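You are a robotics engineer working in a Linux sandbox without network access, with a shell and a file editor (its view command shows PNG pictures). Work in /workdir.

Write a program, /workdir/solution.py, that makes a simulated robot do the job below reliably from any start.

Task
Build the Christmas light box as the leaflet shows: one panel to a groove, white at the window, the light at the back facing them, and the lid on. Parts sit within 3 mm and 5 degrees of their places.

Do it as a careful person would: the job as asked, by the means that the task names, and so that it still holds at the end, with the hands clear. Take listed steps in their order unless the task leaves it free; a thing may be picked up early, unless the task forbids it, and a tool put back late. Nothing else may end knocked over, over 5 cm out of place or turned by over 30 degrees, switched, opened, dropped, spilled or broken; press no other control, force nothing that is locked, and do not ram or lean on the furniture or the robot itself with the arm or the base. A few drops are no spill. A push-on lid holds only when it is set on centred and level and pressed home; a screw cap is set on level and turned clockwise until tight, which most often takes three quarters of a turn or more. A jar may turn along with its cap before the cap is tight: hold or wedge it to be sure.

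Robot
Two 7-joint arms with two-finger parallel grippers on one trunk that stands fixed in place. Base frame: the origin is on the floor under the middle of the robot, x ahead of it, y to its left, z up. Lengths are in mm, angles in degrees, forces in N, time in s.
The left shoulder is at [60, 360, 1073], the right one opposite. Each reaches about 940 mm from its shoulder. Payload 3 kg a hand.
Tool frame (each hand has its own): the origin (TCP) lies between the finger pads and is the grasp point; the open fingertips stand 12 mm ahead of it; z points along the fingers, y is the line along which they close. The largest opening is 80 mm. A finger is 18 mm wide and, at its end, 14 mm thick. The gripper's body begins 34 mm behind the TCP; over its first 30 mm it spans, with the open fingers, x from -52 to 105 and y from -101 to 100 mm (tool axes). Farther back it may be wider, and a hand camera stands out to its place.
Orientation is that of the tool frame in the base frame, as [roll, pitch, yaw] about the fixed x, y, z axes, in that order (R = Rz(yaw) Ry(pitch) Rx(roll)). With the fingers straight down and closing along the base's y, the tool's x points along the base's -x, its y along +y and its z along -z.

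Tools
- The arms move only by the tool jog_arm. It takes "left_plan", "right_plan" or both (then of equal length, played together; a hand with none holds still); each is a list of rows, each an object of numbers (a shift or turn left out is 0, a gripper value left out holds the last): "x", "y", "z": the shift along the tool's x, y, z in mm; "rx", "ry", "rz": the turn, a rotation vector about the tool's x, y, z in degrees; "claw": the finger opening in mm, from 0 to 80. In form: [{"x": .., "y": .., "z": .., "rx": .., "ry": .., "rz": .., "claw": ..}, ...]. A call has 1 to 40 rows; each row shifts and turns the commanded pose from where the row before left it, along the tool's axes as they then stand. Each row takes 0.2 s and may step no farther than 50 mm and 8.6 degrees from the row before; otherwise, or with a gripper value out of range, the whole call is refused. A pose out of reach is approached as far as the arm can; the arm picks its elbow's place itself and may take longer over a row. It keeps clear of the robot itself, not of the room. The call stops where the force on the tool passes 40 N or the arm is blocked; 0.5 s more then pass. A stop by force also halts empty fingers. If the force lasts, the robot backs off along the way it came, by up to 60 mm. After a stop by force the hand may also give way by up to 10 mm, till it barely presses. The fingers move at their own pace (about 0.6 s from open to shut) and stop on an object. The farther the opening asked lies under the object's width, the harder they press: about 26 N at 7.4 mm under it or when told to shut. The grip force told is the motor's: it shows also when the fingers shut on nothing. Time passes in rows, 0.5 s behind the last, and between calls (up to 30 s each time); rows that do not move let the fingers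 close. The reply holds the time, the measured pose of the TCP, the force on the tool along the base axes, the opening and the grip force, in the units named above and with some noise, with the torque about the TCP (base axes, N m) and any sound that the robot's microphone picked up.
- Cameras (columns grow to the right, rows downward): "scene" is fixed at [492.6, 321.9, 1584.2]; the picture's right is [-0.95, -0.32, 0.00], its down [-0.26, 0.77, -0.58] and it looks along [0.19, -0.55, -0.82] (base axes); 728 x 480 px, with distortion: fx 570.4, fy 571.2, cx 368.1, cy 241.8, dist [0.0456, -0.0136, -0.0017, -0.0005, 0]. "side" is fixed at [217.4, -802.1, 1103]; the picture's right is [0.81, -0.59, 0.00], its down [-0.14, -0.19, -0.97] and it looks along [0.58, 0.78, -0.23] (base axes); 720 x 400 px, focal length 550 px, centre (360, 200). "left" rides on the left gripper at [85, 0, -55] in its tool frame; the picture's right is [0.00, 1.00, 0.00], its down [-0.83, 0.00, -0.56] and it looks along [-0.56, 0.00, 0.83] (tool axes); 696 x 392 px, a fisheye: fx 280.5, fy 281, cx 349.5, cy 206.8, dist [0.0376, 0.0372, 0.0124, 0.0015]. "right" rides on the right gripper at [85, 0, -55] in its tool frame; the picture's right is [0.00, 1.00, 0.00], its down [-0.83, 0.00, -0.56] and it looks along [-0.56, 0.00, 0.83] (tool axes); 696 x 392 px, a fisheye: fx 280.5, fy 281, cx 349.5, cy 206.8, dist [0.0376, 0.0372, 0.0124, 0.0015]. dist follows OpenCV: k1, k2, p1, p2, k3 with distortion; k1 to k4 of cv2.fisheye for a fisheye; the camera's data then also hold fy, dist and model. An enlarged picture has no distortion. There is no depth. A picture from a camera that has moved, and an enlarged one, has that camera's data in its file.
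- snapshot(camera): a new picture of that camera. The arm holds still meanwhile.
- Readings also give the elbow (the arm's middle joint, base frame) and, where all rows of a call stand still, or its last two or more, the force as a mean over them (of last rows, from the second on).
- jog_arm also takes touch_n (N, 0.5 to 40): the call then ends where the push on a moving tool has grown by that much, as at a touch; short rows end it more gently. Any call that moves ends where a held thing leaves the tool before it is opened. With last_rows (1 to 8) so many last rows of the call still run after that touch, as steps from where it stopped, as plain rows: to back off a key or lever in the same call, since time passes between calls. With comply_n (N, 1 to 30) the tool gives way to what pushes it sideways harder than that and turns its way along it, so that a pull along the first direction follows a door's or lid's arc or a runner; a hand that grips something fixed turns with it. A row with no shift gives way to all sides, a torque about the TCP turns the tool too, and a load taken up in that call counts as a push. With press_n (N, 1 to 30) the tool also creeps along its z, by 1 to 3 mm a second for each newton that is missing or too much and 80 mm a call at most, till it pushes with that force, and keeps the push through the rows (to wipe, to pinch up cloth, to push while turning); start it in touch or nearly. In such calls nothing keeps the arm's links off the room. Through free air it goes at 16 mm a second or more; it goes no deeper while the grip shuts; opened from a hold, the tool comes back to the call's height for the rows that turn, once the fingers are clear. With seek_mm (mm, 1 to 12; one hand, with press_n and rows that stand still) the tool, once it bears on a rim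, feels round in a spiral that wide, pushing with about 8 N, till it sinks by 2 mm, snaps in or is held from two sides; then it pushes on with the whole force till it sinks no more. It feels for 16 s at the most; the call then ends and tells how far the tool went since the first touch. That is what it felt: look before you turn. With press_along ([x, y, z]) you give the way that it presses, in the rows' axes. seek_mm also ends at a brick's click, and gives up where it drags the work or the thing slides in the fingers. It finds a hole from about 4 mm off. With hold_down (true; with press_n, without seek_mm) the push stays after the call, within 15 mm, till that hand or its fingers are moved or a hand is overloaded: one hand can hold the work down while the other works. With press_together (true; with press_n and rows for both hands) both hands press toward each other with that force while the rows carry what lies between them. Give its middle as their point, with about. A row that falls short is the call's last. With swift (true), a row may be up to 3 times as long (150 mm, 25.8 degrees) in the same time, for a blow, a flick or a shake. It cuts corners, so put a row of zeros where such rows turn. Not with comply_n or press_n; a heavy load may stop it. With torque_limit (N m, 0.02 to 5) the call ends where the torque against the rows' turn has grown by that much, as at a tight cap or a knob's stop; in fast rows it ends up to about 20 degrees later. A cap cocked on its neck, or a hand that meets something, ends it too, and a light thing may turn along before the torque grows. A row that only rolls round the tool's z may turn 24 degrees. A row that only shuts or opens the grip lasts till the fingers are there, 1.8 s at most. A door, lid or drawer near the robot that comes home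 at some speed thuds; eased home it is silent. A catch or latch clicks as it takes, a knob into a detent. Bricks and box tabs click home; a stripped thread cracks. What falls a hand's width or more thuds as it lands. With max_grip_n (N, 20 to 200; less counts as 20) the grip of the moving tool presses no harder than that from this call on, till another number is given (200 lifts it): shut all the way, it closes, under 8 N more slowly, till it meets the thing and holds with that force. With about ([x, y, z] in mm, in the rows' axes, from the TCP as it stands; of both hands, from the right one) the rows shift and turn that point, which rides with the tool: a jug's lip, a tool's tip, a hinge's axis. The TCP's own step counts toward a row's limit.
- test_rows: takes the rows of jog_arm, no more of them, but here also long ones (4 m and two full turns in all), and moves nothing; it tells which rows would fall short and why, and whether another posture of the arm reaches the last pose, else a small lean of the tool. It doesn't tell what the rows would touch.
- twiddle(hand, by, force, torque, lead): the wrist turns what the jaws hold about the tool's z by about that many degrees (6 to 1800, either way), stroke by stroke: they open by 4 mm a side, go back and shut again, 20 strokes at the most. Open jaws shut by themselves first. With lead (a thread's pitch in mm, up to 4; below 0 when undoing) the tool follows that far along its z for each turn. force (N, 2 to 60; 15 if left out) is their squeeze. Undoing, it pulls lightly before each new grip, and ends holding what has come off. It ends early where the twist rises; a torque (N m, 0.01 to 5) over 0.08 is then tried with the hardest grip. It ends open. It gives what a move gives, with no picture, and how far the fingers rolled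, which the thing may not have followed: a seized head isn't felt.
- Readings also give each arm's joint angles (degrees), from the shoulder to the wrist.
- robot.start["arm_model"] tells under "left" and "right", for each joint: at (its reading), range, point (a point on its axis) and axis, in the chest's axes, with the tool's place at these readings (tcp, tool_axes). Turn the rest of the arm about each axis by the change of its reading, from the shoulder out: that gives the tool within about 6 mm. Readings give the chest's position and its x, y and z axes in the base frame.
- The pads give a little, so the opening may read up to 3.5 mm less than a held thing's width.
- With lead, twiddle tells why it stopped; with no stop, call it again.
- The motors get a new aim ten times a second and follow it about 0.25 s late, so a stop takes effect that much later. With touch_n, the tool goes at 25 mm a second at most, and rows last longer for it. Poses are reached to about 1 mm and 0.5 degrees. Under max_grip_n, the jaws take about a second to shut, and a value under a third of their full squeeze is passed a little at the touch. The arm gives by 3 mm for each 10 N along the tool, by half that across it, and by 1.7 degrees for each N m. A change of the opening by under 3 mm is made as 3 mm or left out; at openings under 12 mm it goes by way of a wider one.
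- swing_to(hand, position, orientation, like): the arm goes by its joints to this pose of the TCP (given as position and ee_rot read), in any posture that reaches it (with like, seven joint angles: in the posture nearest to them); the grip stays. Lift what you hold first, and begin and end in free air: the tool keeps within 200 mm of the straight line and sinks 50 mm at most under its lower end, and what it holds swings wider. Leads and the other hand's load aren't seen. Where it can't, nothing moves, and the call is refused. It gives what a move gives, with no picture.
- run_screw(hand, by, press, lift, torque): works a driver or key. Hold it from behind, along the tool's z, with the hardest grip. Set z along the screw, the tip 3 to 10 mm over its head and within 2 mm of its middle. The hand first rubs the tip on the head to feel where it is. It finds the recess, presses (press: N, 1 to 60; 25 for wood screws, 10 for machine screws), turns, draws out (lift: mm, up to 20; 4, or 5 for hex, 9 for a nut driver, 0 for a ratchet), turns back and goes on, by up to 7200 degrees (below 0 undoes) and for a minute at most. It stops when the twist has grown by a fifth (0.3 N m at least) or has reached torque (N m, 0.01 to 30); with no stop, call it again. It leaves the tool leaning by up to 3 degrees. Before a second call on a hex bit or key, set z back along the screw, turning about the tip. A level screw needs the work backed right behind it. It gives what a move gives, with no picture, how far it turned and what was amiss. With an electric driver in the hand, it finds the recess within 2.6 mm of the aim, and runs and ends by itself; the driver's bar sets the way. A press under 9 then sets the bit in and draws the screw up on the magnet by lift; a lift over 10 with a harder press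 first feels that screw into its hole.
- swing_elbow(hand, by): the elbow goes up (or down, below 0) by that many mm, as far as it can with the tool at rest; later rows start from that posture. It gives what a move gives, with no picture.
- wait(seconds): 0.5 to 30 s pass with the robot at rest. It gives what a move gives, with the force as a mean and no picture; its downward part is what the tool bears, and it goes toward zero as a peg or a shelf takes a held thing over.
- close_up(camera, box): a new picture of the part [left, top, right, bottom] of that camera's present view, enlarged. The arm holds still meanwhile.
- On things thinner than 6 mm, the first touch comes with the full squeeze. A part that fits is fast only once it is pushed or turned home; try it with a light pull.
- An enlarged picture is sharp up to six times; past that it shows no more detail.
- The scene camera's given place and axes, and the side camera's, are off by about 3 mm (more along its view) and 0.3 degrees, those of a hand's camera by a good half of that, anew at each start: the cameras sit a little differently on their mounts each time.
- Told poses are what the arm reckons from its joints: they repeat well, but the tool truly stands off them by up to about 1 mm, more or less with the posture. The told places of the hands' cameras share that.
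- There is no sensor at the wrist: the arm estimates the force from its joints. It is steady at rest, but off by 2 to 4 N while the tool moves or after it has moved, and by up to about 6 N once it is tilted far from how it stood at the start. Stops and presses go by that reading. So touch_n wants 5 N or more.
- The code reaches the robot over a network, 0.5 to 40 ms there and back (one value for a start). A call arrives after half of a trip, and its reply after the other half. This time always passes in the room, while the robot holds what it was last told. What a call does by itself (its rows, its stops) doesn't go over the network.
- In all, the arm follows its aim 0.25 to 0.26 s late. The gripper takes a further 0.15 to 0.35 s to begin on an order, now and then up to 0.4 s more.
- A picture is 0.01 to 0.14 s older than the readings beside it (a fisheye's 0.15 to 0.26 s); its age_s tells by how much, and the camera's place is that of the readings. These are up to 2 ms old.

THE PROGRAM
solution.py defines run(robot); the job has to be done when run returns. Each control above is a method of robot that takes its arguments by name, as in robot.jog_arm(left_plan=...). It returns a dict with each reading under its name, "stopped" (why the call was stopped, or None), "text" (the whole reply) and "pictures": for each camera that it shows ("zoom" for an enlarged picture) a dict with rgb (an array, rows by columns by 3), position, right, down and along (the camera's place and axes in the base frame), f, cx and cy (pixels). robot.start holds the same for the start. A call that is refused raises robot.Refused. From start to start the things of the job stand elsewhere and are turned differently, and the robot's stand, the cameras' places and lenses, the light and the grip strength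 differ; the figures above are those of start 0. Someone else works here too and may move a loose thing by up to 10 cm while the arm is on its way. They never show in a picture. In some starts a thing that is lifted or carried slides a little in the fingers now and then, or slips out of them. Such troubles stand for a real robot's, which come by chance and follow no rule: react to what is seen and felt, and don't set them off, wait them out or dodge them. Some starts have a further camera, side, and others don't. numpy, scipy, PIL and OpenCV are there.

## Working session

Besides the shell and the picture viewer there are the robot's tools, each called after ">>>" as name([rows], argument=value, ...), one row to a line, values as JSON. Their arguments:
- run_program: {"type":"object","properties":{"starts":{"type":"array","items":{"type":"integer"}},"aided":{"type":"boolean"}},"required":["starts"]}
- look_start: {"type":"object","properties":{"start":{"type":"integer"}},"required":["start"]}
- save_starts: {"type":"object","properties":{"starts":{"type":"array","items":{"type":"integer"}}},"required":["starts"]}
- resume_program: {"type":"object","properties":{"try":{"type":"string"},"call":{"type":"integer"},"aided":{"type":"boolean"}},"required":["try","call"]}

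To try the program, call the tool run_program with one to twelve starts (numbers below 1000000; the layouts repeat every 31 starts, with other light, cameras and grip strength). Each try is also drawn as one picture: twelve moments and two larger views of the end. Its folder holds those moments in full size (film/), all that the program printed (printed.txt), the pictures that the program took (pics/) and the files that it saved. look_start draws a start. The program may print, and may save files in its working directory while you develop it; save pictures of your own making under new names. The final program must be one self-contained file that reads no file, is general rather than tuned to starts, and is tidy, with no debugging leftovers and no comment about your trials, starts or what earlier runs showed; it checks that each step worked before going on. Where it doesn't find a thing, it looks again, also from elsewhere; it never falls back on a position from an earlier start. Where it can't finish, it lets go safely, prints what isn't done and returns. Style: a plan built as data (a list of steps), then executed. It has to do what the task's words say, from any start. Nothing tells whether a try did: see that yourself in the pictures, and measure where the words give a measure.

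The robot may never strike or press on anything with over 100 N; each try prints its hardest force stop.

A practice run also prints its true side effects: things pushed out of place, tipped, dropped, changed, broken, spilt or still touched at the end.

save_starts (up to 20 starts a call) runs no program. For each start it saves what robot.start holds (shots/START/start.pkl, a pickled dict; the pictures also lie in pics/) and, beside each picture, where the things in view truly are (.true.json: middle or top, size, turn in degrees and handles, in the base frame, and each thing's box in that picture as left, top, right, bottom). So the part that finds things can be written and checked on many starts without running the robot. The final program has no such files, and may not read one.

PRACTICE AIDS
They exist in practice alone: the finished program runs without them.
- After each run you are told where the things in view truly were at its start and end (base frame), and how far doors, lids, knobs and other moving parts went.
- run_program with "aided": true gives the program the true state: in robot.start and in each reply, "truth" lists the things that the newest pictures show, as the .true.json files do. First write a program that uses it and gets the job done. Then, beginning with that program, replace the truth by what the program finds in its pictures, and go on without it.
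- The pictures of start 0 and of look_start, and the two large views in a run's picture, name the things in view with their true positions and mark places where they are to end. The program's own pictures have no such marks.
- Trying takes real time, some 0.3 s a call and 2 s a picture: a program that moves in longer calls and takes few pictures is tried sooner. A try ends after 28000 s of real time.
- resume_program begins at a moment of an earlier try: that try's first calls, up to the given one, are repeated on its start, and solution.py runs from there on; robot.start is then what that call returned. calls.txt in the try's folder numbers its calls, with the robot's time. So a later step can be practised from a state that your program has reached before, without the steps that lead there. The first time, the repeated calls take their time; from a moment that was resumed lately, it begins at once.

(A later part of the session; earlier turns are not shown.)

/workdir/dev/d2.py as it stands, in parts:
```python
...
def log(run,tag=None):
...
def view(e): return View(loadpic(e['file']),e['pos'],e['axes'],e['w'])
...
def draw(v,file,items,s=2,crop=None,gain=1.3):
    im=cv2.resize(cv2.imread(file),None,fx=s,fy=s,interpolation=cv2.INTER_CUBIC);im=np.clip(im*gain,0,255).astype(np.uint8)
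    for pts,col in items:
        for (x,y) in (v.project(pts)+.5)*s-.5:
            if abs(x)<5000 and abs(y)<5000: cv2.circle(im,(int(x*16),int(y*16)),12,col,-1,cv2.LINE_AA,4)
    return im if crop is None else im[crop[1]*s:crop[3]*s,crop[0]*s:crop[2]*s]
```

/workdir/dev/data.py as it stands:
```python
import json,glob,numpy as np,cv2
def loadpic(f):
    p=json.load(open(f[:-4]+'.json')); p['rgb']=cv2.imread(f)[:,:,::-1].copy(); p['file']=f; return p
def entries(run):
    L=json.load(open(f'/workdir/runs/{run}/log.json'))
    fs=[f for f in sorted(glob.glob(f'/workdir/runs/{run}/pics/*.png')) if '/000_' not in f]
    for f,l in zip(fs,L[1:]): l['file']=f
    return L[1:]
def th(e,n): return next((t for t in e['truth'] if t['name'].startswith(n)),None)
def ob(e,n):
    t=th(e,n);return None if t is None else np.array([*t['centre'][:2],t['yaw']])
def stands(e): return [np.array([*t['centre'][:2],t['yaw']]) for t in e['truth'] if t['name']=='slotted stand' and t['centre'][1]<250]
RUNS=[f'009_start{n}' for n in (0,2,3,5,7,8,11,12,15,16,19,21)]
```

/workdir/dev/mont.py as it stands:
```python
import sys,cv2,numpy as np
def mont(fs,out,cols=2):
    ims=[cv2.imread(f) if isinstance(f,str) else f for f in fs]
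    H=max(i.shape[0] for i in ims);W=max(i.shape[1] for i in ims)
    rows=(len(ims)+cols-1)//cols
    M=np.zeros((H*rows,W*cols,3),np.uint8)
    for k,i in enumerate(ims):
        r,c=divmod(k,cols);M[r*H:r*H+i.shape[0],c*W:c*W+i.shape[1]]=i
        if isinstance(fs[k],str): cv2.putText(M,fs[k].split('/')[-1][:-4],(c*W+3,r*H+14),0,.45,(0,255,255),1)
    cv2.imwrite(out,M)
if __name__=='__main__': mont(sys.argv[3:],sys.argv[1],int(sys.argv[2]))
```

```bash
cd /workdir; cat dev/s3.py; cat dev/wrap.py; cat dev/d2.py
```

```text
# ---------------------------------------------------------------------------- the job

PARKED = (430.0, 540.0, 1100.0)         # the left hand, out of the way
WITHDRAWN = (500.0, -370.0, 1080.0)     # the right hand, when all is done
OUTLOOKS = [((640, -380, 1080), -18), ((640, -170, 1080), -18), ((620, 30, 1080), -18),      # place and tilt
            ((720, 20, 1060), 0), ((750, -170, 1060), 0), ((750, -380, 1060), 0)]
OTHER_OUTLOOKS = [(0, 0, 0), (-30, 45, 20), (20, -45, 0), (-60, 0, 40)]                     # shifts of them

# A panel's way into its groove, as inset, height and roll: the near corner goes in, slides up to
# the wall, the far corner follows, and the panel comes level.
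ENTRY = [(2.2, -3, ROLL), (-1, -6.5, ROLL), (-1, -15, ROLL), (-1.8, -17, 0), (0.8, -24, 0)]


class Thing:
    """Something on the table, as it was last seen."""

    def __init__(self, name, shape):
        self.name, self.shape = name, shape
        self.pose, self.z = None, shape.top
        self.home = None                # where it stood before the robot slid it

    @property
    def footprint(self):
        return self.pose, self.shape.size

    def found_at(self, pose):
        """Takes a pose whose yaw is known but for a half turn."""
        yaw = -90 if self.pose is None else self.pose[2]
        self.pose, self.z = np.append(pose[:2], yaw + wrap(pose[2] - yaw, 180)), self.shape.top

    def sight(self, view, half=10):
        """Brings the pose up to date from a close view."""
        sighting = track([view], self.shape, self.pose, half)
        if sighting.share < 0.55:
            raise Setback(f"the {self.name} is not where it was")
        self.pose, self.z = sighting.pose, sighting.z


class Job:
    def __init__(self, robot):
        self.arm, self.left = Arm(robot, "right"), Arm(robot, "left")
        self.case, self.lid = Thing("case", CASE), Thing("lid", LID)
        self.stands = [Thing("right stand", STAND), Thing("left stand", STAND)]
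        self.table = self.front = None  # the table's colour and its front edge
        self.slots = {}                 # the stand and the grip for each panel that is not in the case yet
        self.held = None                # the panel or lid in the hand
        self.gripped = self.hold = None  # how it was taken, and how it was last seen to be held
        self.closed = False
        self.surveys = 0

    # -- finding things

    def park_left_hand(self):
        if self.left.position[1] < PARKED[1] - 90:
            self.left.rise(PARKED[2])
            self.left.move((np.array(PARKED), down(180)))

    def survey(self):
        """Looks over the whole table, each time from somewhat different places."""
        shift = np.array(OTHER_OUTLOOKS[self.surveys % len(OTHER_OUTLOOKS)], float)
        self.surveys += 1
        views = []
        for place, tilt in OUTLOOKS:
            self.arm.travel(place + shift, down(180, tilt), 1040, claw=None if self.held else 80)
            views.append(self.arm.look())
        self.table = table_colour(views, *WORK_AREA)
        self.front = table_front(views, self.table)
        wanted = [(STAND, self.stands)] if self.closed else [(STAND, self.stands), (RIM, [self.case]), (LID, [self.lid])]
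        for shape, things in wanted:
            poses = sorted(find(views, shape, self.table, len(things)), key=lambda pose: pose[1])
            if len(poses) < len(things):
                raise Setback(f"the {' or '.join(thing.name for thing in things)} is not to be seen")
            for thing, pose in zip(things, poses):
                thing.found_at(pose)
        return views

    def find_parts(self):
        views = self.survey()
        places = list(product(self.stands, SLOTS))
        merits = np.array([slot_contents(views, stand.pose, slot, self.table) for stand, slot in places]).T
        if merits.max(1).min() < 0.04:
            raise Setback("a panel is not to be seen")
        brightness = np.array([edge_brightness(views, stand.pose, slot) for stand, slot in places])
        merits[-1] *= np.median(brightness) / brightness        # of the two pale ones, the light has dark edges
        for panel, place in zip(PANELS, linear_sum_assignment(merits, maximize=True)[1]):
            self.slots[panel] = places[place][0], panel_grip(panel, places[place][1])

    def inspect_case(self):
        """Measures the case from above and sees on which side its window is."""
        self.arm.travel(*within_reach(on(self.case.pose, 0, 0, 960), down(180)), CARRY_Z)
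        view = self.arm.look()
        rim = face_front(view, track([view], RIM, self.case.pose, 14, 6))
        if rim is None:
            raise Setback("the case's grooves are not to be seen")
        self.case.pose = rim.pose
        self.case.sight(view)

    # -- taking hold and sliding

    def take_hold(self, thing, grip):
        """Looks at the thing from just above the grip, comes down on it gently and shuts the fingers."""
        self.arm.travel(*hand_on(thing.pose, grip, 60), CLEAR_Z, claw=grip.width + 32)
        thing.sight(self.arm.look())
        self.arm.move(hand_on(thing.pose, grip, 30))
        if self.arm.feel(hand_on(thing.pose, grip), step=10):
            raise Setback(f"the hand met something on its way down to the {thing.name}")
        self.arm.grip(0)
        if not self.grips(grip.width):
            raise Setback(f"the fingers closed to {self.arm.opening} mm, not on the {grip.width} mm expected")

    def grips(self, width):
        return max(0.6, width - 3.5) < self.arm.opening < width + 2

    def slide(self, thing, plan):
        if plan is None:
            raise Setback(f"there is no room to slide the {thing.name}")
        path, grip = plan
        self.take_hold(thing, grip)
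        if thing.home is None:
            thing.home = thing.pose
        self.arm.move(*(hand_on(pose, grip) for pose in np.linspace(thing.pose, path[-1], 5)), step=7, swing=2)
        thing.pose = path[-1]
        self.arm.grip(grip.width + 22)
        self.arm.move(hand_on(thing.pose, grip, 60))
        thing.sight(self.arm.look(), 16)

    def knob_grip(self):
        """The grip on the lid's knob that faces most nearly ahead and keeps the hand's body off what is tall."""
        tall = [self.case.footprint] + [((*on(stand.pose, 0, grip.y, 0)[:2], stand.pose[2]), (PANEL_WIDTH, grip.width))
                                        for stand, grip in self.slots.values()]

        def merit(yaw):
            body = (*on((*self.lid.pose[:2], yaw), 26.5, 0, 0)[:2], yaw), (157, 202)
            return min(10, *(clearance(body, footprint) for footprint in tall)) - abs(yaw - 180) / 30

        return Grip(0, 0, KNOB_GRIP_Z, max(range(105, 286, 15), key=merit) - self.lid.pose[2], 0, KNOB_WIDTH)

    def bring_case_in_reach(self):
        """Slides the case to where the arm can serve its grooves, and the lid out of its way first."""
        self.inspect_case()
        panels = [panel for panel in PANELS if panel in self.slots]
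        if case_in_reach(self.case.pose, panels, 8):
            return
        walls = [grip for grip in CASE_GRIPS if panels == PANELS or (grip.y > 0 and PANELS[-1] in panels)]
        plan = plan_slide(self.case, walls, self.stands, range(-60, 61, 5),
                          lambda pose: case_in_reach(pose, panels, 14), self.front)

        def lid_clear(pose, room=12):
            return all(clearance((place, CASE.size), (pose, LID.size)) >= room for place in plan[0][2:])

        if plan and not lid_clear(self.lid.pose, 3):
            self.slide(self.lid, plan_slide(self.lid, [self.knob_grip()], [self.case, *self.stands], [0], lid_clear, self.front))
        self.slide(self.case, plan)
        if not case_in_reach(self.case.pose, panels, 6):
            raise Setback("the case is still out of reach")

    def bring_stand_in_reach(self, stand):
        """Draws the stand nearer by one of its panels, more or less lengthwise."""
        grips = [grip for owner, grip in self.slots.values() if owner is stand]
        if panels_in_reach(stand.pose, grips, 7):
            return

        def suits(pose):
            return abs((pose - stand.pose) @ on((0, 0, pose[2]), 1, 0, 0)) <= 20 and panels_in_reach(pose, grips, 16)

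        others = [thing for thing in (self.case, self.lid, *self.stands) if thing is not stand]
        self.slide(stand, plan_slide(stand, [grip._replace(z=836, tilt=0) for grip in grips], others, [0], suits, self.front))
        if not panels_in_reach(stand.pose, grips, 5):
            raise Setback(f"the {stand.name} is still out of reach")

    def push_stand_back(self, stand):
        """Pushes an emptied stand that was drawn nearer back to its place, with both fingertips on its front."""
        loaded = any(owner is stand for owner, _ in self.slots.values())
        if loaded or stand.home is None or stand.home[0] - stand.pose[0] < 20:
            return
        grip = Grip(0, -STAND.size[1] / 2 - 9, 758, -90, 0, 0)
        self.arm.travel(*hand_on(stand.pose, grip._replace(y=-60), 160), CLEAR_Z, claw=80)
        stand.sight(self.arm.look())
        before = grip._replace(y=grip.y - 12)
        self.arm.move(hand_on(stand.pose, before, 130), hand_on(stand.pose, before, 30))
        if self.arm.feel(hand_on(stand.pose, before), step=10):
            raise Setback(f"the hand met something in front of the {stand.name}")
        self.arm.move(hand_on(stand.pose, grip), hand_on(stand.home, grip), hand_on(stand.home, before), step=7, swing=2)
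        stand.pose = stand.home
        self.arm.move(hand_on(stand.pose, before, 130), hand_on(stand.pose, grip._replace(y=-60), 160))
        stand.sight(self.arm.look(), 25)

    # -- the panels

    def put_panel_in(self, panel):
        if not self.held:
            if not case_in_reach(self.case.pose, [panel], 2):
                self.bring_case_in_reach()
            self.take_panel(panel)
        self.line_up(panel)
        if self.arm.feel(*(self.over_groove(panel, *mark) for mark in ENTRY)):
            raise Setback("the panel caught on the case")
        position, axes = self.over_groove(panel, *ENTRY[-1])
        if self.arm.feel((np.append(position[:2], RELEASE_Z), axes), step=10, force=12):
            raise Setback("the panel stuck in its groove")
        self.arm.grip(panel.thickness + 14)
        self.held = None
        del self.slots[panel]

    def take_panel(self, panel):
        stand, grip = self.slots[panel]
        if not panels_in_reach(stand.pose, [grip], 2):
            self.bring_stand_in_reach(stand)
        self.take_hold(stand, grip)
        top, axes = self.arm.holding(on(stand.pose, 0, grip.y, PANEL_TOP), down(stand.pose[2]))
        self.held = panel
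        self.gripped = self.hold = Hold(top * (1, 0, 1), turn(turn_between(np.eye(3), axes) * (0, 1, 0)))
        self.arm.rise(CARRY_Z, step=25)

    def over_groove(self, panel, inset, height, roll):
        return over_groove(self.case.pose, self.case.z, panel.groove, self.hold, inset, height, roll)

    def line_up(self, panel):
        """Hovers over the groove until two looks in a row agree on the way in."""
        inset = ENTRY[0][0]
        self.arm.travel(*self.over_groove(panel, inset, 18, ROLL), CARRY_Z, step=30)
        last = None
        for _ in range(5):
            view = self.arm.look(STRIP_BOX)
            self.sight_panel(view, panel)
            self.case.sight(view)
            position, axes = self.over_groove(panel, inset, 8, ROLL)
            foot = position + axes @ (60, 0, 70)
            if last and np.linalg.norm(foot - last[0]) < 2 and np.linalg.norm(turn_between(last[1], axes)) < 1.5:
                return
            last = foot, axes
            self.arm.move((position, axes), step=10, swing=3)
        raise Setback("the looks at the panel over its groove do not agree")

    def sight_panel(self, view, panel):
        """Measures how the panel lies between the pads now."""
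        hold, share = fit_held_panel(view, panel, self.gripped, self.hold)
        if share < 0.45:
            raise Setback("the panel is not to be seen in the hand")
        self.hold = hold

    def check_panel(self, panel):
        self.arm.travel(*over_groove(self.case.pose, RIM_Z, panel.groove, PANEL_HOLD, 0, 14, 0), CLEAR_Z, claw=40)
        view = self.arm.look()
        self.case.sight(view)
        if groove_filling(view, self.case, panel, self.table) < 0.5:
            raise Setback("the panel is not to be seen in its groove")

    # -- the lid

    def put_lid_on(self):
        if not case_in_reach(self.case.pose, [], 2):
            self.bring_case_in_reach()
        grip = self.knob_grip()
        yaw = 200 + wrap(self.case.pose[2] + grip.yaw - 200, 180)
        self.arm.travel(*within_reach(on(self.case.pose, 0, 0, 925), down(yaw)), CLEAR_Z, claw=53)
        self.case.sight(self.arm.look())
        self.arm.move((on(self.case.pose, 0, 0, 872), down(yaw)))
        self.case.sight(self.arm.look(), 4)     # from where the lid will be seen, so that the camera's errors cancel

        self.take_hold(self.lid, grip)
        self.held, self.hold = self.lid, self.arm.holding(on(self.lid.pose, 0, 0, self.lid.z), down(self.lid.pose[2]))
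        self.arm.rise(890, step=20)
        self.sight_lid()
        flat = down(yaw - grip.yaw)

        def over_case(height):
            return hand_holding(self.hold, on(self.case.pose, 0, 0, self.case.z + LID_ON_Z - RIM_Z + height), flat)

        self.arm.travel(*over_case(22), 890, step=30)
        self.sight_lid()
        self.arm.move(over_case(16), step=4, swing=2)
        if not self.arm.feel(over_case(-7), step=1.5) or self.arm.position[2] > over_case(3)[0][2]:
            raise Setback("the lid did not come down over the rim")
        self.arm.feel(over_case(-9), step=1.5, force=15)
        self.arm.grip(53)
        self.held, self.closed = None, True

    def sight_lid(self):
        """Measures how the lid hangs in the hand now."""
        top, axes = self.arm.position + self.arm.axes @ self.hold.top, self.arm.axes @ self.hold.axes
        lid = fit_held_lid(self.arm.look(), np.append(top[:2], yaw_of(axes)), top[2], self.table)
        if lid.share < 0.6:
            raise Setback("the lid is not to be seen in the hand")
        axes = turn([0, 0, lid.pose[2]]) @ turn([lid.slant[1], -lid.slant[0], 0]) @ down(0)
        self.hold = self.arm.holding(on(lid.pose, 0, 0, lid.z), axes)

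    def check_lid(self):
        self.arm.travel(*within_reach(on(self.case.pose, 0, 0, 925), down(yaw_of(self.arm.axes))), CLEAR_Z)
        lid = track([self.arm.look()], LID._replace(top=LID_ON_Z), self.case.pose)
        if lid.share < 0.62 or abs(lid.z - self.case.z - LID_ON_Z + RIM_Z) > 4:
            raise Setback("the lid is not to be seen sitting on the case")

    # -- after a setback, and at the end

    def set_down(self):
        """Returns what the hand holds to where it came from."""
        if self.held is self.lid:
            top, axes, width = on(self.lid.pose, 0, 0, LID.top), down(self.lid.pose[2]), KNOB_WIDTH
        else:
            stand, grip = self.slots[self.held]
            top, axes, width = on(stand.pose, 0, grip.y, PANEL_TOP), down(stand.pose[2]), grip.width
        position, axes = hand_holding(self.hold, top, axes)
        self.arm.travel(position + (0, 0, 35), axes, CARRY_Z, step=30)
        self.arm.feel((position - (0, 0, 3), axes), step=4)
        self.arm.grip(width + 32)
        self.held = None

    def get_clear(self):
        """Lifts the hand away from whatever it is at; it keeps hold only of a panel or the lid."""
        self.arm.jog([{"x": 0}])
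        if self.held and not self.grips(KNOB_WIDTH if self.held is self.lid else self.held.thickness):
            self.held = None
        if not self.held:
            self.arm.grip(min(80, self.arm.opening + 20))
        self.arm.rise(CARRY_Z, step=10)

    def regroup(self, attempt):
        """Gets clear and looks at the table anew. A panel that keeps failing is set down, to be taken afresh."""
        self.get_clear()
        if self.held is self.lid:
            self.set_down()
        if self.table is not None:
            self.survey()
        if self.held and attempt % 3 == 0:
            self.set_down()

    def let_go(self):
        self.get_clear()
        if self.held:
            self.set_down()

    def withdraw(self):
        self.arm.travel(np.array(WITHDRAWN), down(180), CARRY_Z, claw=80)


# ---------------------------------------------------------------------------- the plan

ATTEMPTS = 6
Step = namedtuple("Step", "name action arguments", defaults=[()])


def carry_out(job, step):
    """Tries the step, with a fresh look after each setback; tells whether it worked."""
    for attempt in range(ATTEMPTS):
        try:
            if attempt:
                job.regroup(attempt)
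            step.action(*step.arguments)
            return True
        except Setback as setback:
            print(f"Setback while trying to {step.name}: {setback}.")
    return False


def run(robot):
    job = Job(robot)
    building = [
        Step("move the left hand aside", job.park_left_hand),
        Step("find the parts", job.find_parts),
        Step("bring the case within reach", job.bring_case_in_reach),
        *(Step(f"bring the {stand.name} within reach", job.bring_stand_in_reach, [stand]) for stand in job.stands),
        *(step for panel in PANELS for step in (
            Step(f"put the {panel.name} panel in", job.put_panel_in, [panel]),
            Step(f"see the {panel.name} panel in its groove", job.check_panel, [panel]))),
        Step("put the lid on", job.put_lid_on),
        Step("see the lid on the case", job.check_lid),
    ]
    tidying = [
        Step("let go", job.let_go),
        *(Step(f"push the {stand.name} back", job.push_stand_back, [stand]) for stand in job.stands),
        Step("withdraw the hand", job.withdraw),
    ]
    while building and carry_out(job, building[0]):
        building.pop(0)
    undone = building + [step for step in tidying if not carry_out(job, step)]
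    print("Not done: " + "; ".join(step.name for step in undone) + "." if undone else "The light box is built.")


# ======== development logging only
import json as _json, time as _time
_out = None; _LOG = []; _T = {}; _S = dict(n=0, pic=0, t=0)
def _note(*a):
    with np.printoptions(precision=1, suppress=True, linewidth=250):
        _out.write("%3d %5.0f " % (_S['n'], _S['t']) + " ".join(("%.2f" % x if isinstance(x, float) else str(x)) for x in a) + "\n"); _out.flush()
class _Robot:
    def __init__(s, r): s._r = r; s.start = r.start; s.Refused = r.Refused; s._see(r.start)
    def _see(s, r):
        for t in r.get('truth') or []:
            n = t['name']
            if n == 'slotted stand':
                if t['centre'][1] > 250: continue
                n = 'left stand' if t['centre'][1] > -170 else 'right stand'
            _T[n] = t
        _S['t'] = r.get('time', _S['t'])
    def __getattr__(s, name):
        def call(**k):
            _S['n'] += 1; r = getattr(s._r, name)(**k); s._see(r)
            if r.get('pictures'): _S['pic'] = _S['n']
            if r.get('stopped'): _note('STOP', r['stopped'][:110], r.get('right_position'), r.get('right_contact_force'), r.get('right_width'))
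            extra = [l[:150] for l in r['text'].split('\n') if name == 'jog_arm' and not l.startswith(('left', 'right', 'time', 'chest', 'stopped'))]
            if extra: _note('TEXT', extra)
            return r
        return call
def _true(name):
    name = {'case': 'light box case', 'lid': 'red light', 'light': 'light panel'}.get(name, name)
    return next((t for k, t in _T.items() if k.startswith(name)), None)
def _log(tag, job_arm, **k):
    _LOG.append(dict(tag=tag, call=_S['pic'], truth=list(_T.values()), pos=job_arm.position, axes=job_arm.axes, w=job_arm.opening, **k))
def _err(pose, t, per=360):
    return '' if t is None else np.array([pose[0] - t['centre'][0], pose[1] - t['centre'][1], wrap(pose[2] - t['yaw'], per)])
_run, _track, _fhp, _fhl, _gf, _co, _ps, _look = run, track, fit_held_panel, fit_held_lid, groove_filling, carry_out, plan_slide, Arm.look
def _look2(self, box=None):
    _S['arm'] = self; v = _look(self, box); _log('look', self); return v
Arm.look = _look2
def track(views, shape, pose, *a):
    s = _track(views, shape, pose, *a)
    name = 'lid' if shape.colour == RED else 'case' if shape.size == CASE.size else 'left stand' if pose[1] > -170 else 'right stand'
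    _note('  track', name, s.pose, 'moved', s.pose - pose, 'err', _err(s.pose, _true(name), 180), 'dz %.1f' % (s.z - shape.top), s.share)
    _log('track', _S['arm'], name=name, pose=pose, got=s.pose, z=s.z, share=s.share); _S['last'] = s; return s
def fit_held_panel(view, panel, gripped, last):
    h, share = _fhp(view, panel, gripped, last); t = _true(panel.name); A = _S['arm']; q = A.axes @ h.axes; c = A.position + A.axes @ h.top + 46 * q[:, 2]
    _note('  held', panel.name[:5], 'slid', (h.top - gripped.top) @ gripped.axes, turn_between(gripped.axes, h.axes), share,
          '' if t is None else 'err %s tilt %.1f/%s' % (np.round((c - t['centre']) @ q, 1), np.degrees(np.arccos(-q[2, 2])), t['tilt']))
    _log('held', A, name=panel.name, gripped=gripped, last=last, got=c, gaxes=q, share=share); return h, share
def fit_held_lid(view, pose, z, table):
    s = _fhl(view, pose, z, table); A = _S['arm']
    _note('  heldlid', 'moved', s.pose - pose, 'dz %.1f' % (s.z - z), s.slant, s.share, 'err', _err(s.pose, _true('lid'), 180))
    _log('heldlid', A, pose=pose, z=z, table=table); return s
def groove_filling(view, case, panel, table):
    f = _gf(view, case, panel, table); t = _true(panel.name); c = _true('case')
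    _note('  filling', f, '' if t is None else 'true %s tilt %s' % (np.round((np.array(t['centre']) - [*c['centre'][:2], 791]) @ turn([0, 0, c['yaw']]) - [0, panel.groove, 0], 1), t['tilt'])); return f
def plan_slide(thing, *a):
    p = _ps(thing, *a); _note('  plan', thing.name, None if p is None else (p[0][-1] - p[0][0], tuple(p[1])), 'front', a[-1]); return p
def carry_out(job, step):
    _note(step.name); return _co(job, step)
_init = Setback.__init__
Setback.__init__ = lambda self, *a: (_note('SETBACK', *a), _init(self, *a))[1]
def run(robot):
    global _out
    _out = open('notes.txt', 'w')
    try: _run(_Robot(robot)); _note('END')
    finally: _json.dump(_LOG, open('log.json', 'w'), default=lambda a: a.tolist())
import sys,json,glob,time;sys.path.insert(0,'/workdir/dev')
from full import *
from data import loadpic
from mont import mont
np.set_printoptions(precision=1,suppress=True,linewidth=220)
def log(run,tag=None):
    L=json.load(open(f'/workdir/runs/{run}/log.json'))
    fs=[f for f in sorted(glob.glob(f'/workdir/runs/{run}/pics/*.png'),key=lambda f:int(f.split('/')[-1].split('_')[0])) if '/000_' not in f]
    calls=[e['call'] for e in L if e['tag']=='look']
    if len(fs)!=len(calls): print('picture count',run,len(fs),len(calls))
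    F=dict(zip(calls,fs))
    for e in L:
        e['file']=F.get(e['call']);e['run']=run
        for k in('pos','axes','centre','paxes','got','gaxes','pose','table'):
            if k in e: e[k]=np.array(e[k])
    return [e for e in L if tag in(None,e['tag'])]
def view(e): return View(loadpic(e['file']),e['pos'],e['axes'],e['w'])
def th(e,n): return next((t for t in e['truth'] if t['name'].startswith(n)),None)
def boxpts(c,q,t,sp=3):
    size=np.array([124,t,92.]);C=np.array([(x,y,z) for x in(-.5,.5) for y in(-.5,.5) for z in(-.5,.5)])*size
    L=np.array([(a,b) for i,a in enumerate(C) for b in C[:i] if (a!=b).sum()==1 and ((a[2]<0 and b[2]<0) or (a[0]>0 and b[0]>0))])
    return c+along_lines(L,sp)[0]@q.T
def draw(v,file,items,s=2,crop=None,gain=1.3):
    im=cv2.resize(cv2.imread(file),None,fx=s,fy=s,interpolation=cv2.INTER_CUBIC);im=np.clip(im*gain,0,255).astype(np.uint8)
    for pts,col in items:
        for (x,y) in (v.project(pts)+.5)*s-.5:
            if abs(x)<5000 and abs(y)<5000: cv2.circle(im,(int(x*16),int(y*16)),12,col,-1,cv2.LINE_AA,4)
    return im if crop is None else im[crop[1]*s:crop[3]*s,crop[0]*s:crop[2]*s]
```

```bash
cd /workdir; cat dev/t15.py; cat dev/t9.py; cat dev/t13.py; cat dev/data.py; cat dev/mont.py; ls runs | head -80
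```

```text
from d2 import *
import pickle,sys
from multiprocessing import Pool
runs=[f'012_start{n}' for n in (1,7,12,17,31,6,11,15,19,2,8,21)]
E=[e for r in runs for e in log(r,'track') if 'stand' in e['name']]
def truth(e):
    c=[t for t in e['truth'] if t['name']=='slotted stand' and abs(t['centre'][1]-e['pose'][1])<100]
    return np.array([*c[0]['centre'][:2],c[0]['yaw']])
def slotlines(w): return np.array([[(-63,s+d),(63,s+d)] for s in SLOTS for d in(-w,w)],float)
def job(e):
    out=[];T=truth(e);start=T+np.random.default_rng(e['call']).normal(0,1,3)*(4,3,.5)
    for mode in range(5):
        v=view(e);shape=STAND
        if mode in(1,2,4):
            for t in e['truth']:
                if t['name'].endswith('panel') and t['centre'][2]==793 and abs(t['centre'][1]-T[1])<110:
                    s=min(SLOTS,key=lambda s:np.linalg.norm(on(T,0,s,0)[:2]-t['centre'][:2]))
                    L=along_lines(np.array([[(-62,760),(62,760)],[(62,760),(62,839)],[(62,839),(-62,839)],[(-62,839),(-62,760)]],float),15)[0]
                    v.cover(on(start,L[:,0],s,L[:,1]))
        if mode in(2,3): shape=STAND._replace(lines=np.vstack([STAND.lines,slotlines(1.8)]))
        if mode==4:
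            tab=table_colour([v],T[:2],(200,200));ss=[]
            for z in shape.top+np.array([-3,0,3]):
                p,sc=search([v],shape._replace(top=z),start,(10,10),start[2]+np.arange(-4,4.1),0.7,tab);ss.append(fit_top([v],shape,p[sc.argmax()],z))
            s=max(ss,key=lambda s:s.share)
        else: s=track([v],shape,start)
        d=(s.pose-T);d[:2]=(on((0,0,-T[2]),d[0],d[1],0))[:2];out.append([*d,s.share])
    return out
if __name__=='__main__':
    import os;print(os.cpu_count(),len(E))
    with Pool(4) as p: R=np.array(p.map(job,E))
    np.set_printoptions(precision=2)
    for m in range(5):
        r=R[:,m];print(m,'sd',r[:,:3].std(0),'max',np.abs(r[:,:3]).max(0),'bad',(np.abs(r[:,1])>4.5).sum(),'share',np.percentile(r[:,3],[0,5,50]))
from d2 import *
import data
def test(tag,v,pn,e,case):
    Q=v.axes@turn([0,10,0]);top=v.position-Q[:,2]*9
    h,sh=fit_held_panel(v,pn,PANEL_HOLD,PANEL_HOLD);val=np.append((h.top-PANEL_HOLD.top)@PANEL_HOLD.axes,turn_between(PANEL_HOLD.axes,h.axes))
    q=v.axes@h.axes;c=v.position+v.axes@h.top+46*q[:,2]
    co=np.array([*case['centre'][:2],case['yaw']]);s=track([v],CASE,co+[2,-2,1]);t=th(e,pn.name+' panel')
    rel=Q.T@((c-[*s.pose[:2],s.z])-(np.array(t['centre'])-[*co[:2],838]))
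    print(tag,pn.name[:5].ljust(5),val,'%.2f'%sh,'rel',rel,'tilt %.1f'%np.degrees(np.arccos(-q[2,2])),t['tilt'])
for r in data.RUNS:
    for e in data.entries(r):
        if e['tag'].split()[0]=='hover':
            x=e['r'];v=View(loadpic(e['file']),np.array(x['right_position']),Rotation.from_euler('xyz',x['right_ee_rot'],degrees=True).as_matrix(),x['right_width'])
            test(r[9:],v,next(p for p in PANELS if p.name[:3]==e['tag'][6:9]),e,th(e,'light box case'))
for r in('010_start31','010_start37'):
    for e in log(r,'held'):
        if e['foot']: test(r[9:]+' %d'%e['call'],view(e),next(p for p in PANELS if p.name==e['name']),e,th(e,'light box case'))
import re,numpy as np,sys
R=[]
for l in open('/tmp/o.txt'):
    g=re.findall(r'\[([^\]]*)\]',l);rel=np.array(g[1].split(),float);t=re.search(r'tilt (\S+) (\S+)',l)
    if 'light' in l: continue
    dt=float(t[1])-float(t[2]); foot=rel[0]-46*np.radians(dt)*-1
    R.append([*rel,dt,rel[0]+46*np.radians(dt),rel[0]-46*np.radians(dt)])
    if len(sys.argv)>1 and (np.abs(rel).max()>1.5 or abs(dt)>1): print(l,end='')
R=np.array(R);np.set_printoptions(precision=2,suppress=True);print('mean',R.mean(0),'sd',R.std(0),'max',np.abs(R).max(0))
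import json,glob,numpy as np,cv2
def loadpic(f):
    p=json.load(open(f[:-4]+'.json')); p['rgb']=cv2.imread(f)[:,:,::-1].copy(); p['file']=f; return p
def entries(run):
    L=json.load(open(f'/workdir/runs/{run}/log.json'))
    fs=[f for f in sorted(glob.glob(f'/workdir/runs/{run}/pics/*.png')) if '/000_' not in f]
    for f,l in zip(fs,L[1:]): l['file']=f
    return L[1:]
def th(e,n): return next((t for t in e['truth'] if t['name'].startswith(n)),None)
def ob(e,n):
    t=th(e,n);return None if t is None else np.array([*t['centre'][:2],t['yaw']])
def stands(e): return [np.array([*t['centre'][:2],t['yaw']]) for t in e['truth'] if t['name']=='slotted stand' and t['centre'][1]<250]
RUNS=[f'009_start{n}' for n in (0,2,3,5,7,8,11,12,15,16,19,21)]
import sys,cv2,numpy as np
def mont(fs,out,cols=2):
    ims=[cv2.imread(f) if isinstance(f,str) else f for f in fs]
    H=max(i.shape[0] for i in ims);W=max(i.shape[1] for i in ims)
    rows=(len(ims)+cols-1)//cols
    M=np.zeros((H*rows,W*cols,3),np.uint8)
    for k,i in enumerate(ims):
        r,c=divmod(k,cols);M[r*H:r*H+i.shape[0],c*W:c*W+i.shape[1]]=i
        if isinstance(fs[k],str): cv2.putText(M,fs[k].split('/')[-1][:-4],(c*W+3,r*H+14),0,.45,(0,255,255),1)
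    cv2.imwrite(out,M)
if __name__=='__main__': mont(sys.argv[3:],sys.argv[1],int(sys.argv[2]))
003_start0
004_start1
005_start4
006_start1
007_start1
007_start17
008_start17
008_start18
008_start20
008_start32
008_start48
008_start7
009_start0
009_start11
009_start12
009_start15
009_start16
009_start19
009_start2
009_start21
009_start3
009_start5
009_start7
009_start8
010_start31
010_start37
011_start37
012_start1
012_start11
012_start12
012_start15
012_start17
012_start19
012_start2
012_start21
012_start31
012_start6
012_start7
012_start8
```

```bash
cd /workdir; cat runs/012_start2/notes.txt | cut -c1-200 | tail -120
```

```text
  0     0 move the left hand aside
  2     5 find the parts
 14    18 bring the case within reach
 16    26   track case [ 808.  -200.8 -148.5] moved [ 0.2  0.2 -0.1] err [ 0.   0.2 -0.5] dz -1.6 0.89
 16    26   track case [ 808.1 -200.8 -148.5] moved [ 0. -0.  0.] err [ 0.1  0.2 -0.5] dz -1.6 0.89
 16    26 bring the right stand within reach
 16    26   plan right stand (array([-10.,   0.,   0.]), (0, -99.0, 836, 0, 0, 2.0)) front 537.00
 18    32   track right stand [ 753.2 -377.9  -88.2] moved [-0.8 -1.2 -0. ] err [-0.8 -0.9 -0.2] dz 1.0 0.74
 25    40   track right stand [ 737.8 -377.2  -88.3] moved [-6.2 -0.5 -0.1] err [-9.2 -1.2 -0.3] dz -0.8 0.71
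 25    40 bring the left stand within reach
 25    40   plan left stand (array([-60.,  -5.,   0.]), (0, -99.0, 836, 0, 0, 2.0)) front 537.00
 27    45   track left stand [740.   18.8 -95.6] moved [ 0.1 -0.1  0.2] err [ 0.  -0.2  0.4] dz -2.4 0.90
 34    55   track left stand [680.5  16.9 -95.3] moved [0.5 3.  0.5] err [-1.5 -0.1 -0.3] dz -3.5 0.78
 34    55 put the white snowman panel in
 36    57   track left stand [680.9  16.3 -95.4] moved [ 0.5 -0.6 -0.1] err [-1.1 -0.7 -0.4] dz -1.9 0.76
 42    66   held white slid [0.1 2.2 1.9] [ 0.3  0.2 -0.1] 0.8470957 err [-0.   1.4  2. ] tilt 3.8/4
 42    66   track case [ 807.4 -200.7 -148.4] moved [-0.6  0.1  0.1] err [-0.6  0.3 -0.4] dz -2.4 0.90
 44    68   held white slid [0.1 2.2 1.6] [ 0.3  0.2 -0.1] 0.7946466 err [0.1 1.5 1.1] tilt 4.0/4
 44    68   track case [ 807.9 -200.4 -148.4] moved [ 0.5  0.2 -0. ] err [-0.1  0.6 -0.4] dz -2.0 0.92
 47    75 see the white snowman panel in its groove
 49    77   track case [ 807.8 -200.6 -148.7] moved [-0.1 -0.1 -0.3] err [-0.2  0.4  0.3] dz -1.5 0.87
 49    77   filling 0.85 true [0.1 0.8 0. ] tilt 0
 49    77 put the green fir panel in
 51    80   track right stand [ 745.2 -376.3  -88.4] moved [ 7.4  0.8 -0.1] err [-1.8 -0.3 -0.4] dz -1.9 0.72
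 57    90   held green slid [0.2 2.2 1.6] [ 0.1  0.1 -0.2] 0.8049214 err [-0.4  1.6  0.9] tilt 4.4/4
 57    90   track case [ 807.8 -200.6 -148.6] moved [-0.1 -0.   0.1] err [-0.2  0.4  0.4] dz -1.7 0.91
 59    91   held green slid [-0.1  2.2  1.7] [ 0.2 -0.  -0.1] 0.8392136 err [-0.7  0.9  1.9] tilt 4.0/4
 59    91   track case [ 807.9 -200.3 -148.7] moved [ 0.2  0.3 -0. ] err [-0.1  0.7  0.3] dz -1.0 0.92
 62    98 see the green fir panel in its groove
 64   100   track case [ 807.4 -200.2 -148.7] moved [-0.5  0.2  0. ] err [-0.6  0.8  0.3] dz -1.5 0.89
 64   100   filling 0.76 true [0.2 0.4 0. ] tilt 0
 64   100 put the red cottage panel in
 66   104   track right stand [ 745.6 -376.3  -88.3] moved [0.4 0.  0. ] err [-1.4 -0.3 -0.3] dz -0.8 0.81
 72   113   held red c slid [-3.4  2.7  9.1] [ 0.5  0.6 -0.2] 0.8952732 err [-2.9  1.4  9.6] tilt 3.7/4
 72   113   track case [ 807.6 -200.5 -148.6] moved [ 0.1 -0.3  0.1] err [-0.4  0.5  0.4] dz -1.3 0.91
 74   114   held red c slid [-4.5  2.9  9.6] [ 0.5  0.9 -0.3] 0.95642143 err [-3.1  2.1  9.3] tilt 3.4/4
 74   114   track case [ 807.7 -200.2 -148.6] moved [ 0.2  0.3 -0.1] err [-0.3  0.8  0.4] dz -2.0 0.91
 76   120 STOP stopped in row 3 (right hand): the force on the tool changed by as much as was asked; the commanded pose now l [797.7, -184.7, 898.7] [2.3, 0.1, 3.1] 2.00
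 76   120 SETBACK the panel stuck in its groove
 92   145   held red c slid [0.3 2.8 4.4] [ 0.3  1.9 -0.1] 0.5329191 err [-12.5   1.5   9.4] tilt 3.1/16
 92   145   track case [ 807.1 -200.4 -148.7] moved [-0.   0.5 -0.2] err [0.1 0.6 0.3] dz -1.7 0.91
 94   147   held red c slid [0.6 2.6 1.1] [ 0.5  0.5 -0.1] 0.5415797 err [-13.    2.2   5.9] tilt 5.6/15
 94   147   track case [ 808.1 -200.5 -148.7] moved [ 1.  -0.1  0. ] err [1.1 0.5 0.3] dz -1.1 0.89
 96   153 STOP stopped in row 4 (right hand): the force on the tool changed by as much as was asked; the commanded pose now l [802.7, -181.5, 883.0] [1.3, 0.0, 3.3] 2.00
 96   153 SETBACK the panel stuck in its groove
112   178   held red c slid [ 0.4 -1.  16.3] [-0.7  4.8 -0.1] 0.49600402 err [-18.2  -1.7  26.4] tilt 1.1/30
112   178   track case [ 806.5 -200.6 -148.4] moved [ 0.3  0.5 -0. ] err [ 0.5  0.4 -0.4] dz -1.4 0.88
114   180   held red c slid [ 3.  -0.5 10.7] [-0.5  7.  -0.2] 0.53391474 err [-14.5  -0.4  19.9] tilt 1.4/27
114   180   track case [ 806.  -200.2 -148.3] moved [-0.4  0.4  0. ] err [ 0.   0.8 -0.3] dz -1.2 0.87
116   182   held red c slid [0.6 3.3 2.5] [0.7 0.7 0. ] 0.5064104 err [-19.5   1.6  14.2] tilt 10.3/24
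116   182   track case [ 806.3 -200.1 -148.3] moved [ 0.3  0.1 -0. ] err [ 0.3  0.9 -0.3] dz -1.3 0.89
118   184   held red c slid [0.4 3.4 5.9] [0.6 2.2 0. ] 0.47042808 err [-18.3   2.5  17.1] tilt 2.8/30
118   184   track case [ 806.3 -200.2 -148.3] moved [ 0.  -0.1  0. ] err [ 0.3  0.8 -0.3] dz -1.5 0.90
120   186   held red c slid [ 0.3 -0.7 16.8] [-0.7  4.8 -0.2] 0.5152559 err [-18.6  -0.6  26.9] tilt 1.8/29
120   186   track case [ 807.  -199.8 -148.4] moved [ 0.7  0.4 -0. ] err [ 1.   1.2 -0.4] dz -0.8 0.86
121   188 SETBACK the looks at the panel over its groove do not agree
140   218   track right stand [ 745.3 -376.8  -88.4] moved [-1.2 -0.6  0.1] err [-1.7 -0.8 -0.4] dz -1.9 0.82
146   228   held red c slid [0.8 2.1 9.6] [-0.2  2.4 -0.4] 0.47825164 err [-35.5   1.2  16.5] tilt 1.6/6
146   228   track case [ 806.2 -200.5 -148.4] moved [ 0.4  0.7 -0.1] err [ 0.2  0.5 -0.4] dz -1.7 0.84
148   229   held red c slid [0.9 2.1 9.5] [-0.3  1.9 -0.5] 0.6153162 err [-36.4   1.3  17.7] tilt 4.4/3
148   229   track case [ 805.9 -200.7 -148.4] moved [-0.3 -0.2 -0. ] err [-0.1  0.3 -0.4] dz -1.5 0.84
150   236 STOP stopped in row 6 (right hand): the force on the tool changed by as much as was asked; the commanded pose now l [798.4, -183.6, 873.1] [2.5, 0.1, 2.8] 2.00
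150   236 SETBACK the panel stuck in its groove
166   262   held red c slid [ 0.9  2.  13.6] [-0.5  2.5 -0.6] 0.75404936 err [-46.3   0.9  39.7] tilt 3.2/28
166   262   track case [ 803.8 -200.1 -146.8] moved [ 0.3  0.3 -0.1] err [-0.2  0.9  0.2] dz -1.3 0.90
168   264   held red c slid [ 0.8  2.  13.1] [-0.6  2.4 -0.6] 0.7622279 err [-45.7   1.1  38.9] tilt 4.4/26
168   264   track case [ 803.9 -199.8 -146.8] moved [ 0.1  0.2 -0. ] err [-0.1  1.2  0.2] dz -1.3 0.89
170   270 STOP stopped in row 4 (right hand): the force on the tool changed by as much as was asked; the commanded pose now l [795.2, -182.5, 889.2] [1.6, 0.4, 2.5] 2.00
170   270 SETBACK the panel stuck in its groove
186   295   held red c slid [0.5 2.  5.1] [-0.4 -1.5 -0.7] 0.6139854 err [-46.2   0.8  34.7] tilt 8.3/27
186   295   track case [ 803.7 -199.7 -146.7] moved [ 0.5  0.6 -0.1] err [-0.3  1.3  0.3] dz -1.3 0.88
188   297   held red c slid [0.5 1.9 4.2] [-0.5 -1.3 -0.7] 0.6444108 err [-46.9   0.8  34. ] tilt 3.6/31
188   297   track case [ 803.1 -200.1 -146.7] moved [-0.6 -0.3  0. ] err [-0.9  0.9  0.3] dz -2.3 0.91
190   299   held red c slid [0.4 2.1 3.7] [-0.4 -1.1 -0.7] 0.6157307 err [-46.5   0.8  33.2] tilt 3.6/31
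190   299   track case [ 803.6 -199.7 -146.7] moved [0.5 0.3 0. ] err [-0.4  1.3  0.3] dz -1.4 0.89
192   304 STOP stopped in row 3 (right hand): the force on the tool changed by as much as was asked; the commanded pose now l [794.6, -183.1, 887.8] [3.5, 0.4, 2.3] 2.00
192   304 SETBACK the panel stuck in its groove
192   304 let go
196   313 STOP stopped in row 10 (right hand): the force on the tool changed by as much as was asked; the commanded pose now  [649.7, -377.8, 838.4] [0.7, 0.2, 1.9] 2.00
197   314 push the right stand back
197   314 push the left stand back
197   314 withdraw the hand
198   318 END
```

```bash
cd /workdir/dev; cat > t16.py <<'E'
from d2 import *
E=[e for e in log('012_start2','held')]
ims=[]
for e in [E[2],E[4],E[5],E[6]]:
    v=view(e);print(e['call'],e['file'],v.image.shape,v.focal)
    ims.append(draw(v,e['file'],[],s=1))
mont(ims,'/tmp/a.png',4)
E
python t16.py
```

```text
57 /workdir/runs/012_start2/pics/069_zoom.png (696, 696, 3) [360. 360.]
72 /workdir/runs/012_start2/pics/087_zoom.png (696, 696, 3) [360. 360.]
74 /workdir/runs/012_start2/pics/089_zoom.png (696, 696, 3) [360. 360.]
92 /workdir/runs/012_start2/pics/111_zoom.png (696, 696, 3) [360. 360.]
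```

View /tmp/a.png

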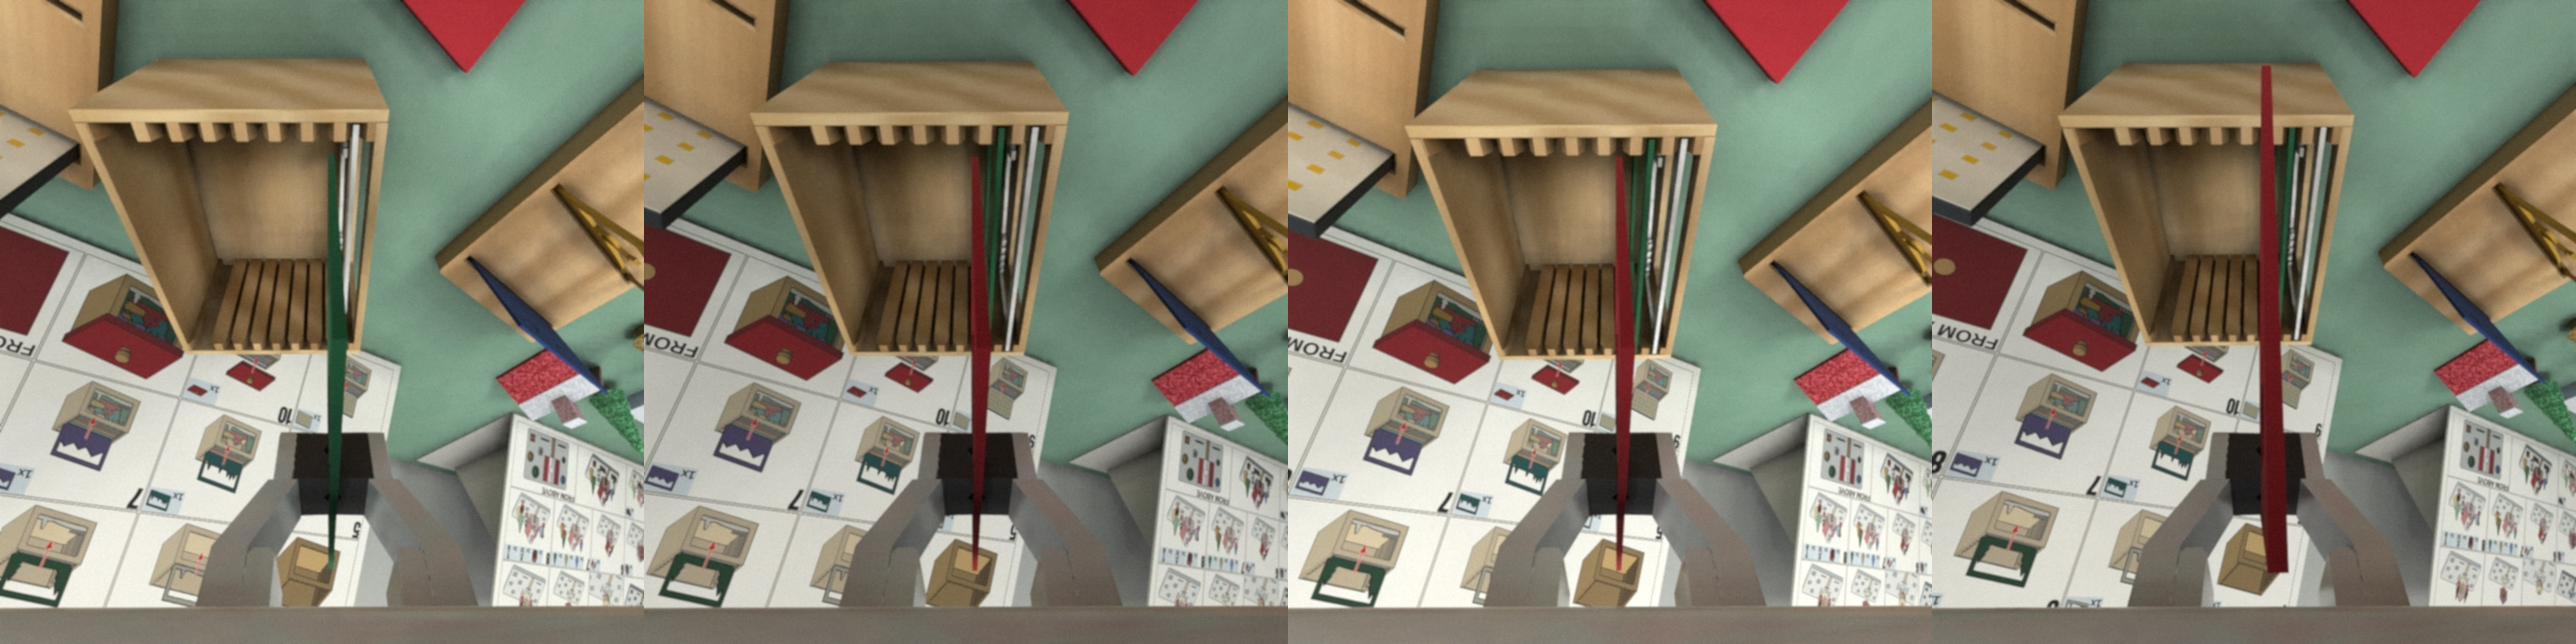

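```bash
cd /workdir; sed -n 66,76p runs/012_start2/calls.txt | cut -c1-160; cp solution.py dev/sol_backup.py; cat > solution.py <<'E'
def run(robot):
    for box in ([265,330,435,392],[265,222,435,392],[300,292,400,392],[265,0,435,150],[290,0,410,120],[265,296,435,466],[330,0,370,392]):
        try:
            p=robot.close_up(camera="right",box=box)["pictures"]["zoom"]
            print(box,p["rgb"].shape,p["f"],p["cx"],p["cy"],p["along"])
        except robot.Refused as r: print(box,r)
E
```

```text
66 103.6 s snapshot
67 105.2 s jog_arm
68 106.9 s jog_arm
69 108.1 s jog_arm
70 109.8 s jog_arm
71 112.7 s jog_arm
72 112.7 s close_up
73 114.4 s jog_arm
74 114.4 s close_up
75 118.2 s jog_arm
76 119.9 s jog_arm
```

>>> resume_program(try="012_start2", call=72, aided=true)

```text
start 2: the program ran to its end; ended at 113 s after 7 calls; force stops 0; side effects: lbox cottage is still touched; picture: runs/013_start2/film.png
truly, at the start (base frame, mm): light box case middle [808.0, -201.0, 789.0], turned -148.0 degrees; white snowman panel middle [639.0, 29.0, 793.0], turned -96.0 degrees; green fir panel middle [784.0, -376.0, 793.0], turned -88.0 degrees; red cottage panel middle [653.0, -380.0, 793.0], turned -88.0 degrees; gold deer panel middle [771.0, 16.0, 793.0], turned -96.0 degrees; teal forest panel middle [705.0, 23.0, 793.0], turned -96.0 degrees; purple mountain panel middle [719.0, -378.0, 793.0], turned -88.0 degrees; blue sky panel middle [836.0, 10.0, 793.0], turned -96.0 degrees; light panel middle [853.0, -374.0, 793.0], turned -88.0 degrees; red light box lid middle [634.0, -207.0, 757.0], turned -94.0 degrees; slotted stand middle [740.0, 19.0, 750.0], turned -96.0 degrees; model lamp post middle [675.0, 180.0, 775.0], turned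 -90.0 degrees; gold tree middle [745.0, 180.0, 777.0], turned -90.0 degrees; tiny present middle [610.0, 180.0, 754.0], turned -90.0 degrees; snowman figure middle [680.0, 255.0, 770.0], turned -90.0 degrees; red roof middle [840.0, 165.0, 774.0], turned -90.0 degrees
truly, at the end (base frame, mm): light box case middle [808.0, -201.0, 789.0], turned -149.0 degrees; white snowman panel middle [784.0, -162.0, 791.0], turned -149.0 degrees; green fir panel middle [791.0, -173.0, 791.0], turned -149.0 degrees; red cottage panel middle [795.0, -182.0, 905.0], turned -149.0 degrees; gold deer panel middle [711.0, 14.0, 793.0], turned -95.0 degrees; teal forest panel middle [645.0, 20.0, 793.0], turned -95.0 degrees; purple mountain panel middle [711.0, -377.0, 793.0], turned -88.0 degrees; blue sky panel middle [776.0, 8.0, 793.0], turned -95.0 degrees; light panel middle [846.0, -373.0, 793.0], turned -88.0 degrees; red light box lid middle [634.0, -207.0, 757.0], turned -94.0 degrees; light box leaflet middle [1017.0, -203.0, 873.0], turned -89.0 degrees; slotted stand middle [747.0, -376.0, 750.0], turned -88.0 degrees; slotted stand middle [682.0, 17.0, 750.0], turned -95.0 degrees; red roof middle [840.0, 165.0, 774.0], turned -90.0 degrees; gold tree middle [745.0, 180.0, 777.0], turned -90.0 degrees; model lamp post middle [675.0, 180.0, 775.0], turned -90.0 degrees
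[265, 330, 435, 392] (696, 696, 3) 979.8 345.7 -257.9 [ 0.6397  0.3863 -0.6645]
[265, 222, 435, 392] (696, 696, 3) 968.8 345.7 -52.5 [ 0.6396  0.3863 -0.6645]
[300, 292, 400, 392] (696, 696, 3) 1556.3 344.4 -484.8 [ 0.6396  0.3863 -0.6645]
[265, 0, 435, 150] (696, 696, 3) 948.7 345.8 867.8 [ 0.6396  0.3863 -0.6645]
[290, 0, 410, 120] (696, 696, 3) 1240.3 345.1 1089.8 [ 0.6396  0.3863 -0.6645]
[265, 296, 435, 466] 466 is not a number from 0 to 392
[330, 0, 370, 392] (696, 696, 3) 429.5 346.9 372.7 [ 0.6396  0.3863 -0.6645]
```

```bash
cd /workdir; ls runs/013_start2/pics | tail -14; python dev/mont.py /tmp/a.png 3 $(ls runs/013_start2/pics/*zoom.png | tail -6)
```

```text
088_zoom.json
088_zoom.png
089_zoom.json
089_zoom.png
090_zoom.json
090_zoom.png
091_zoom.json
091_zoom.png
092_zoom.json
092_zoom.png
093_zoom.json
093_zoom.png
094_zoom.json
094_zoom.png
```

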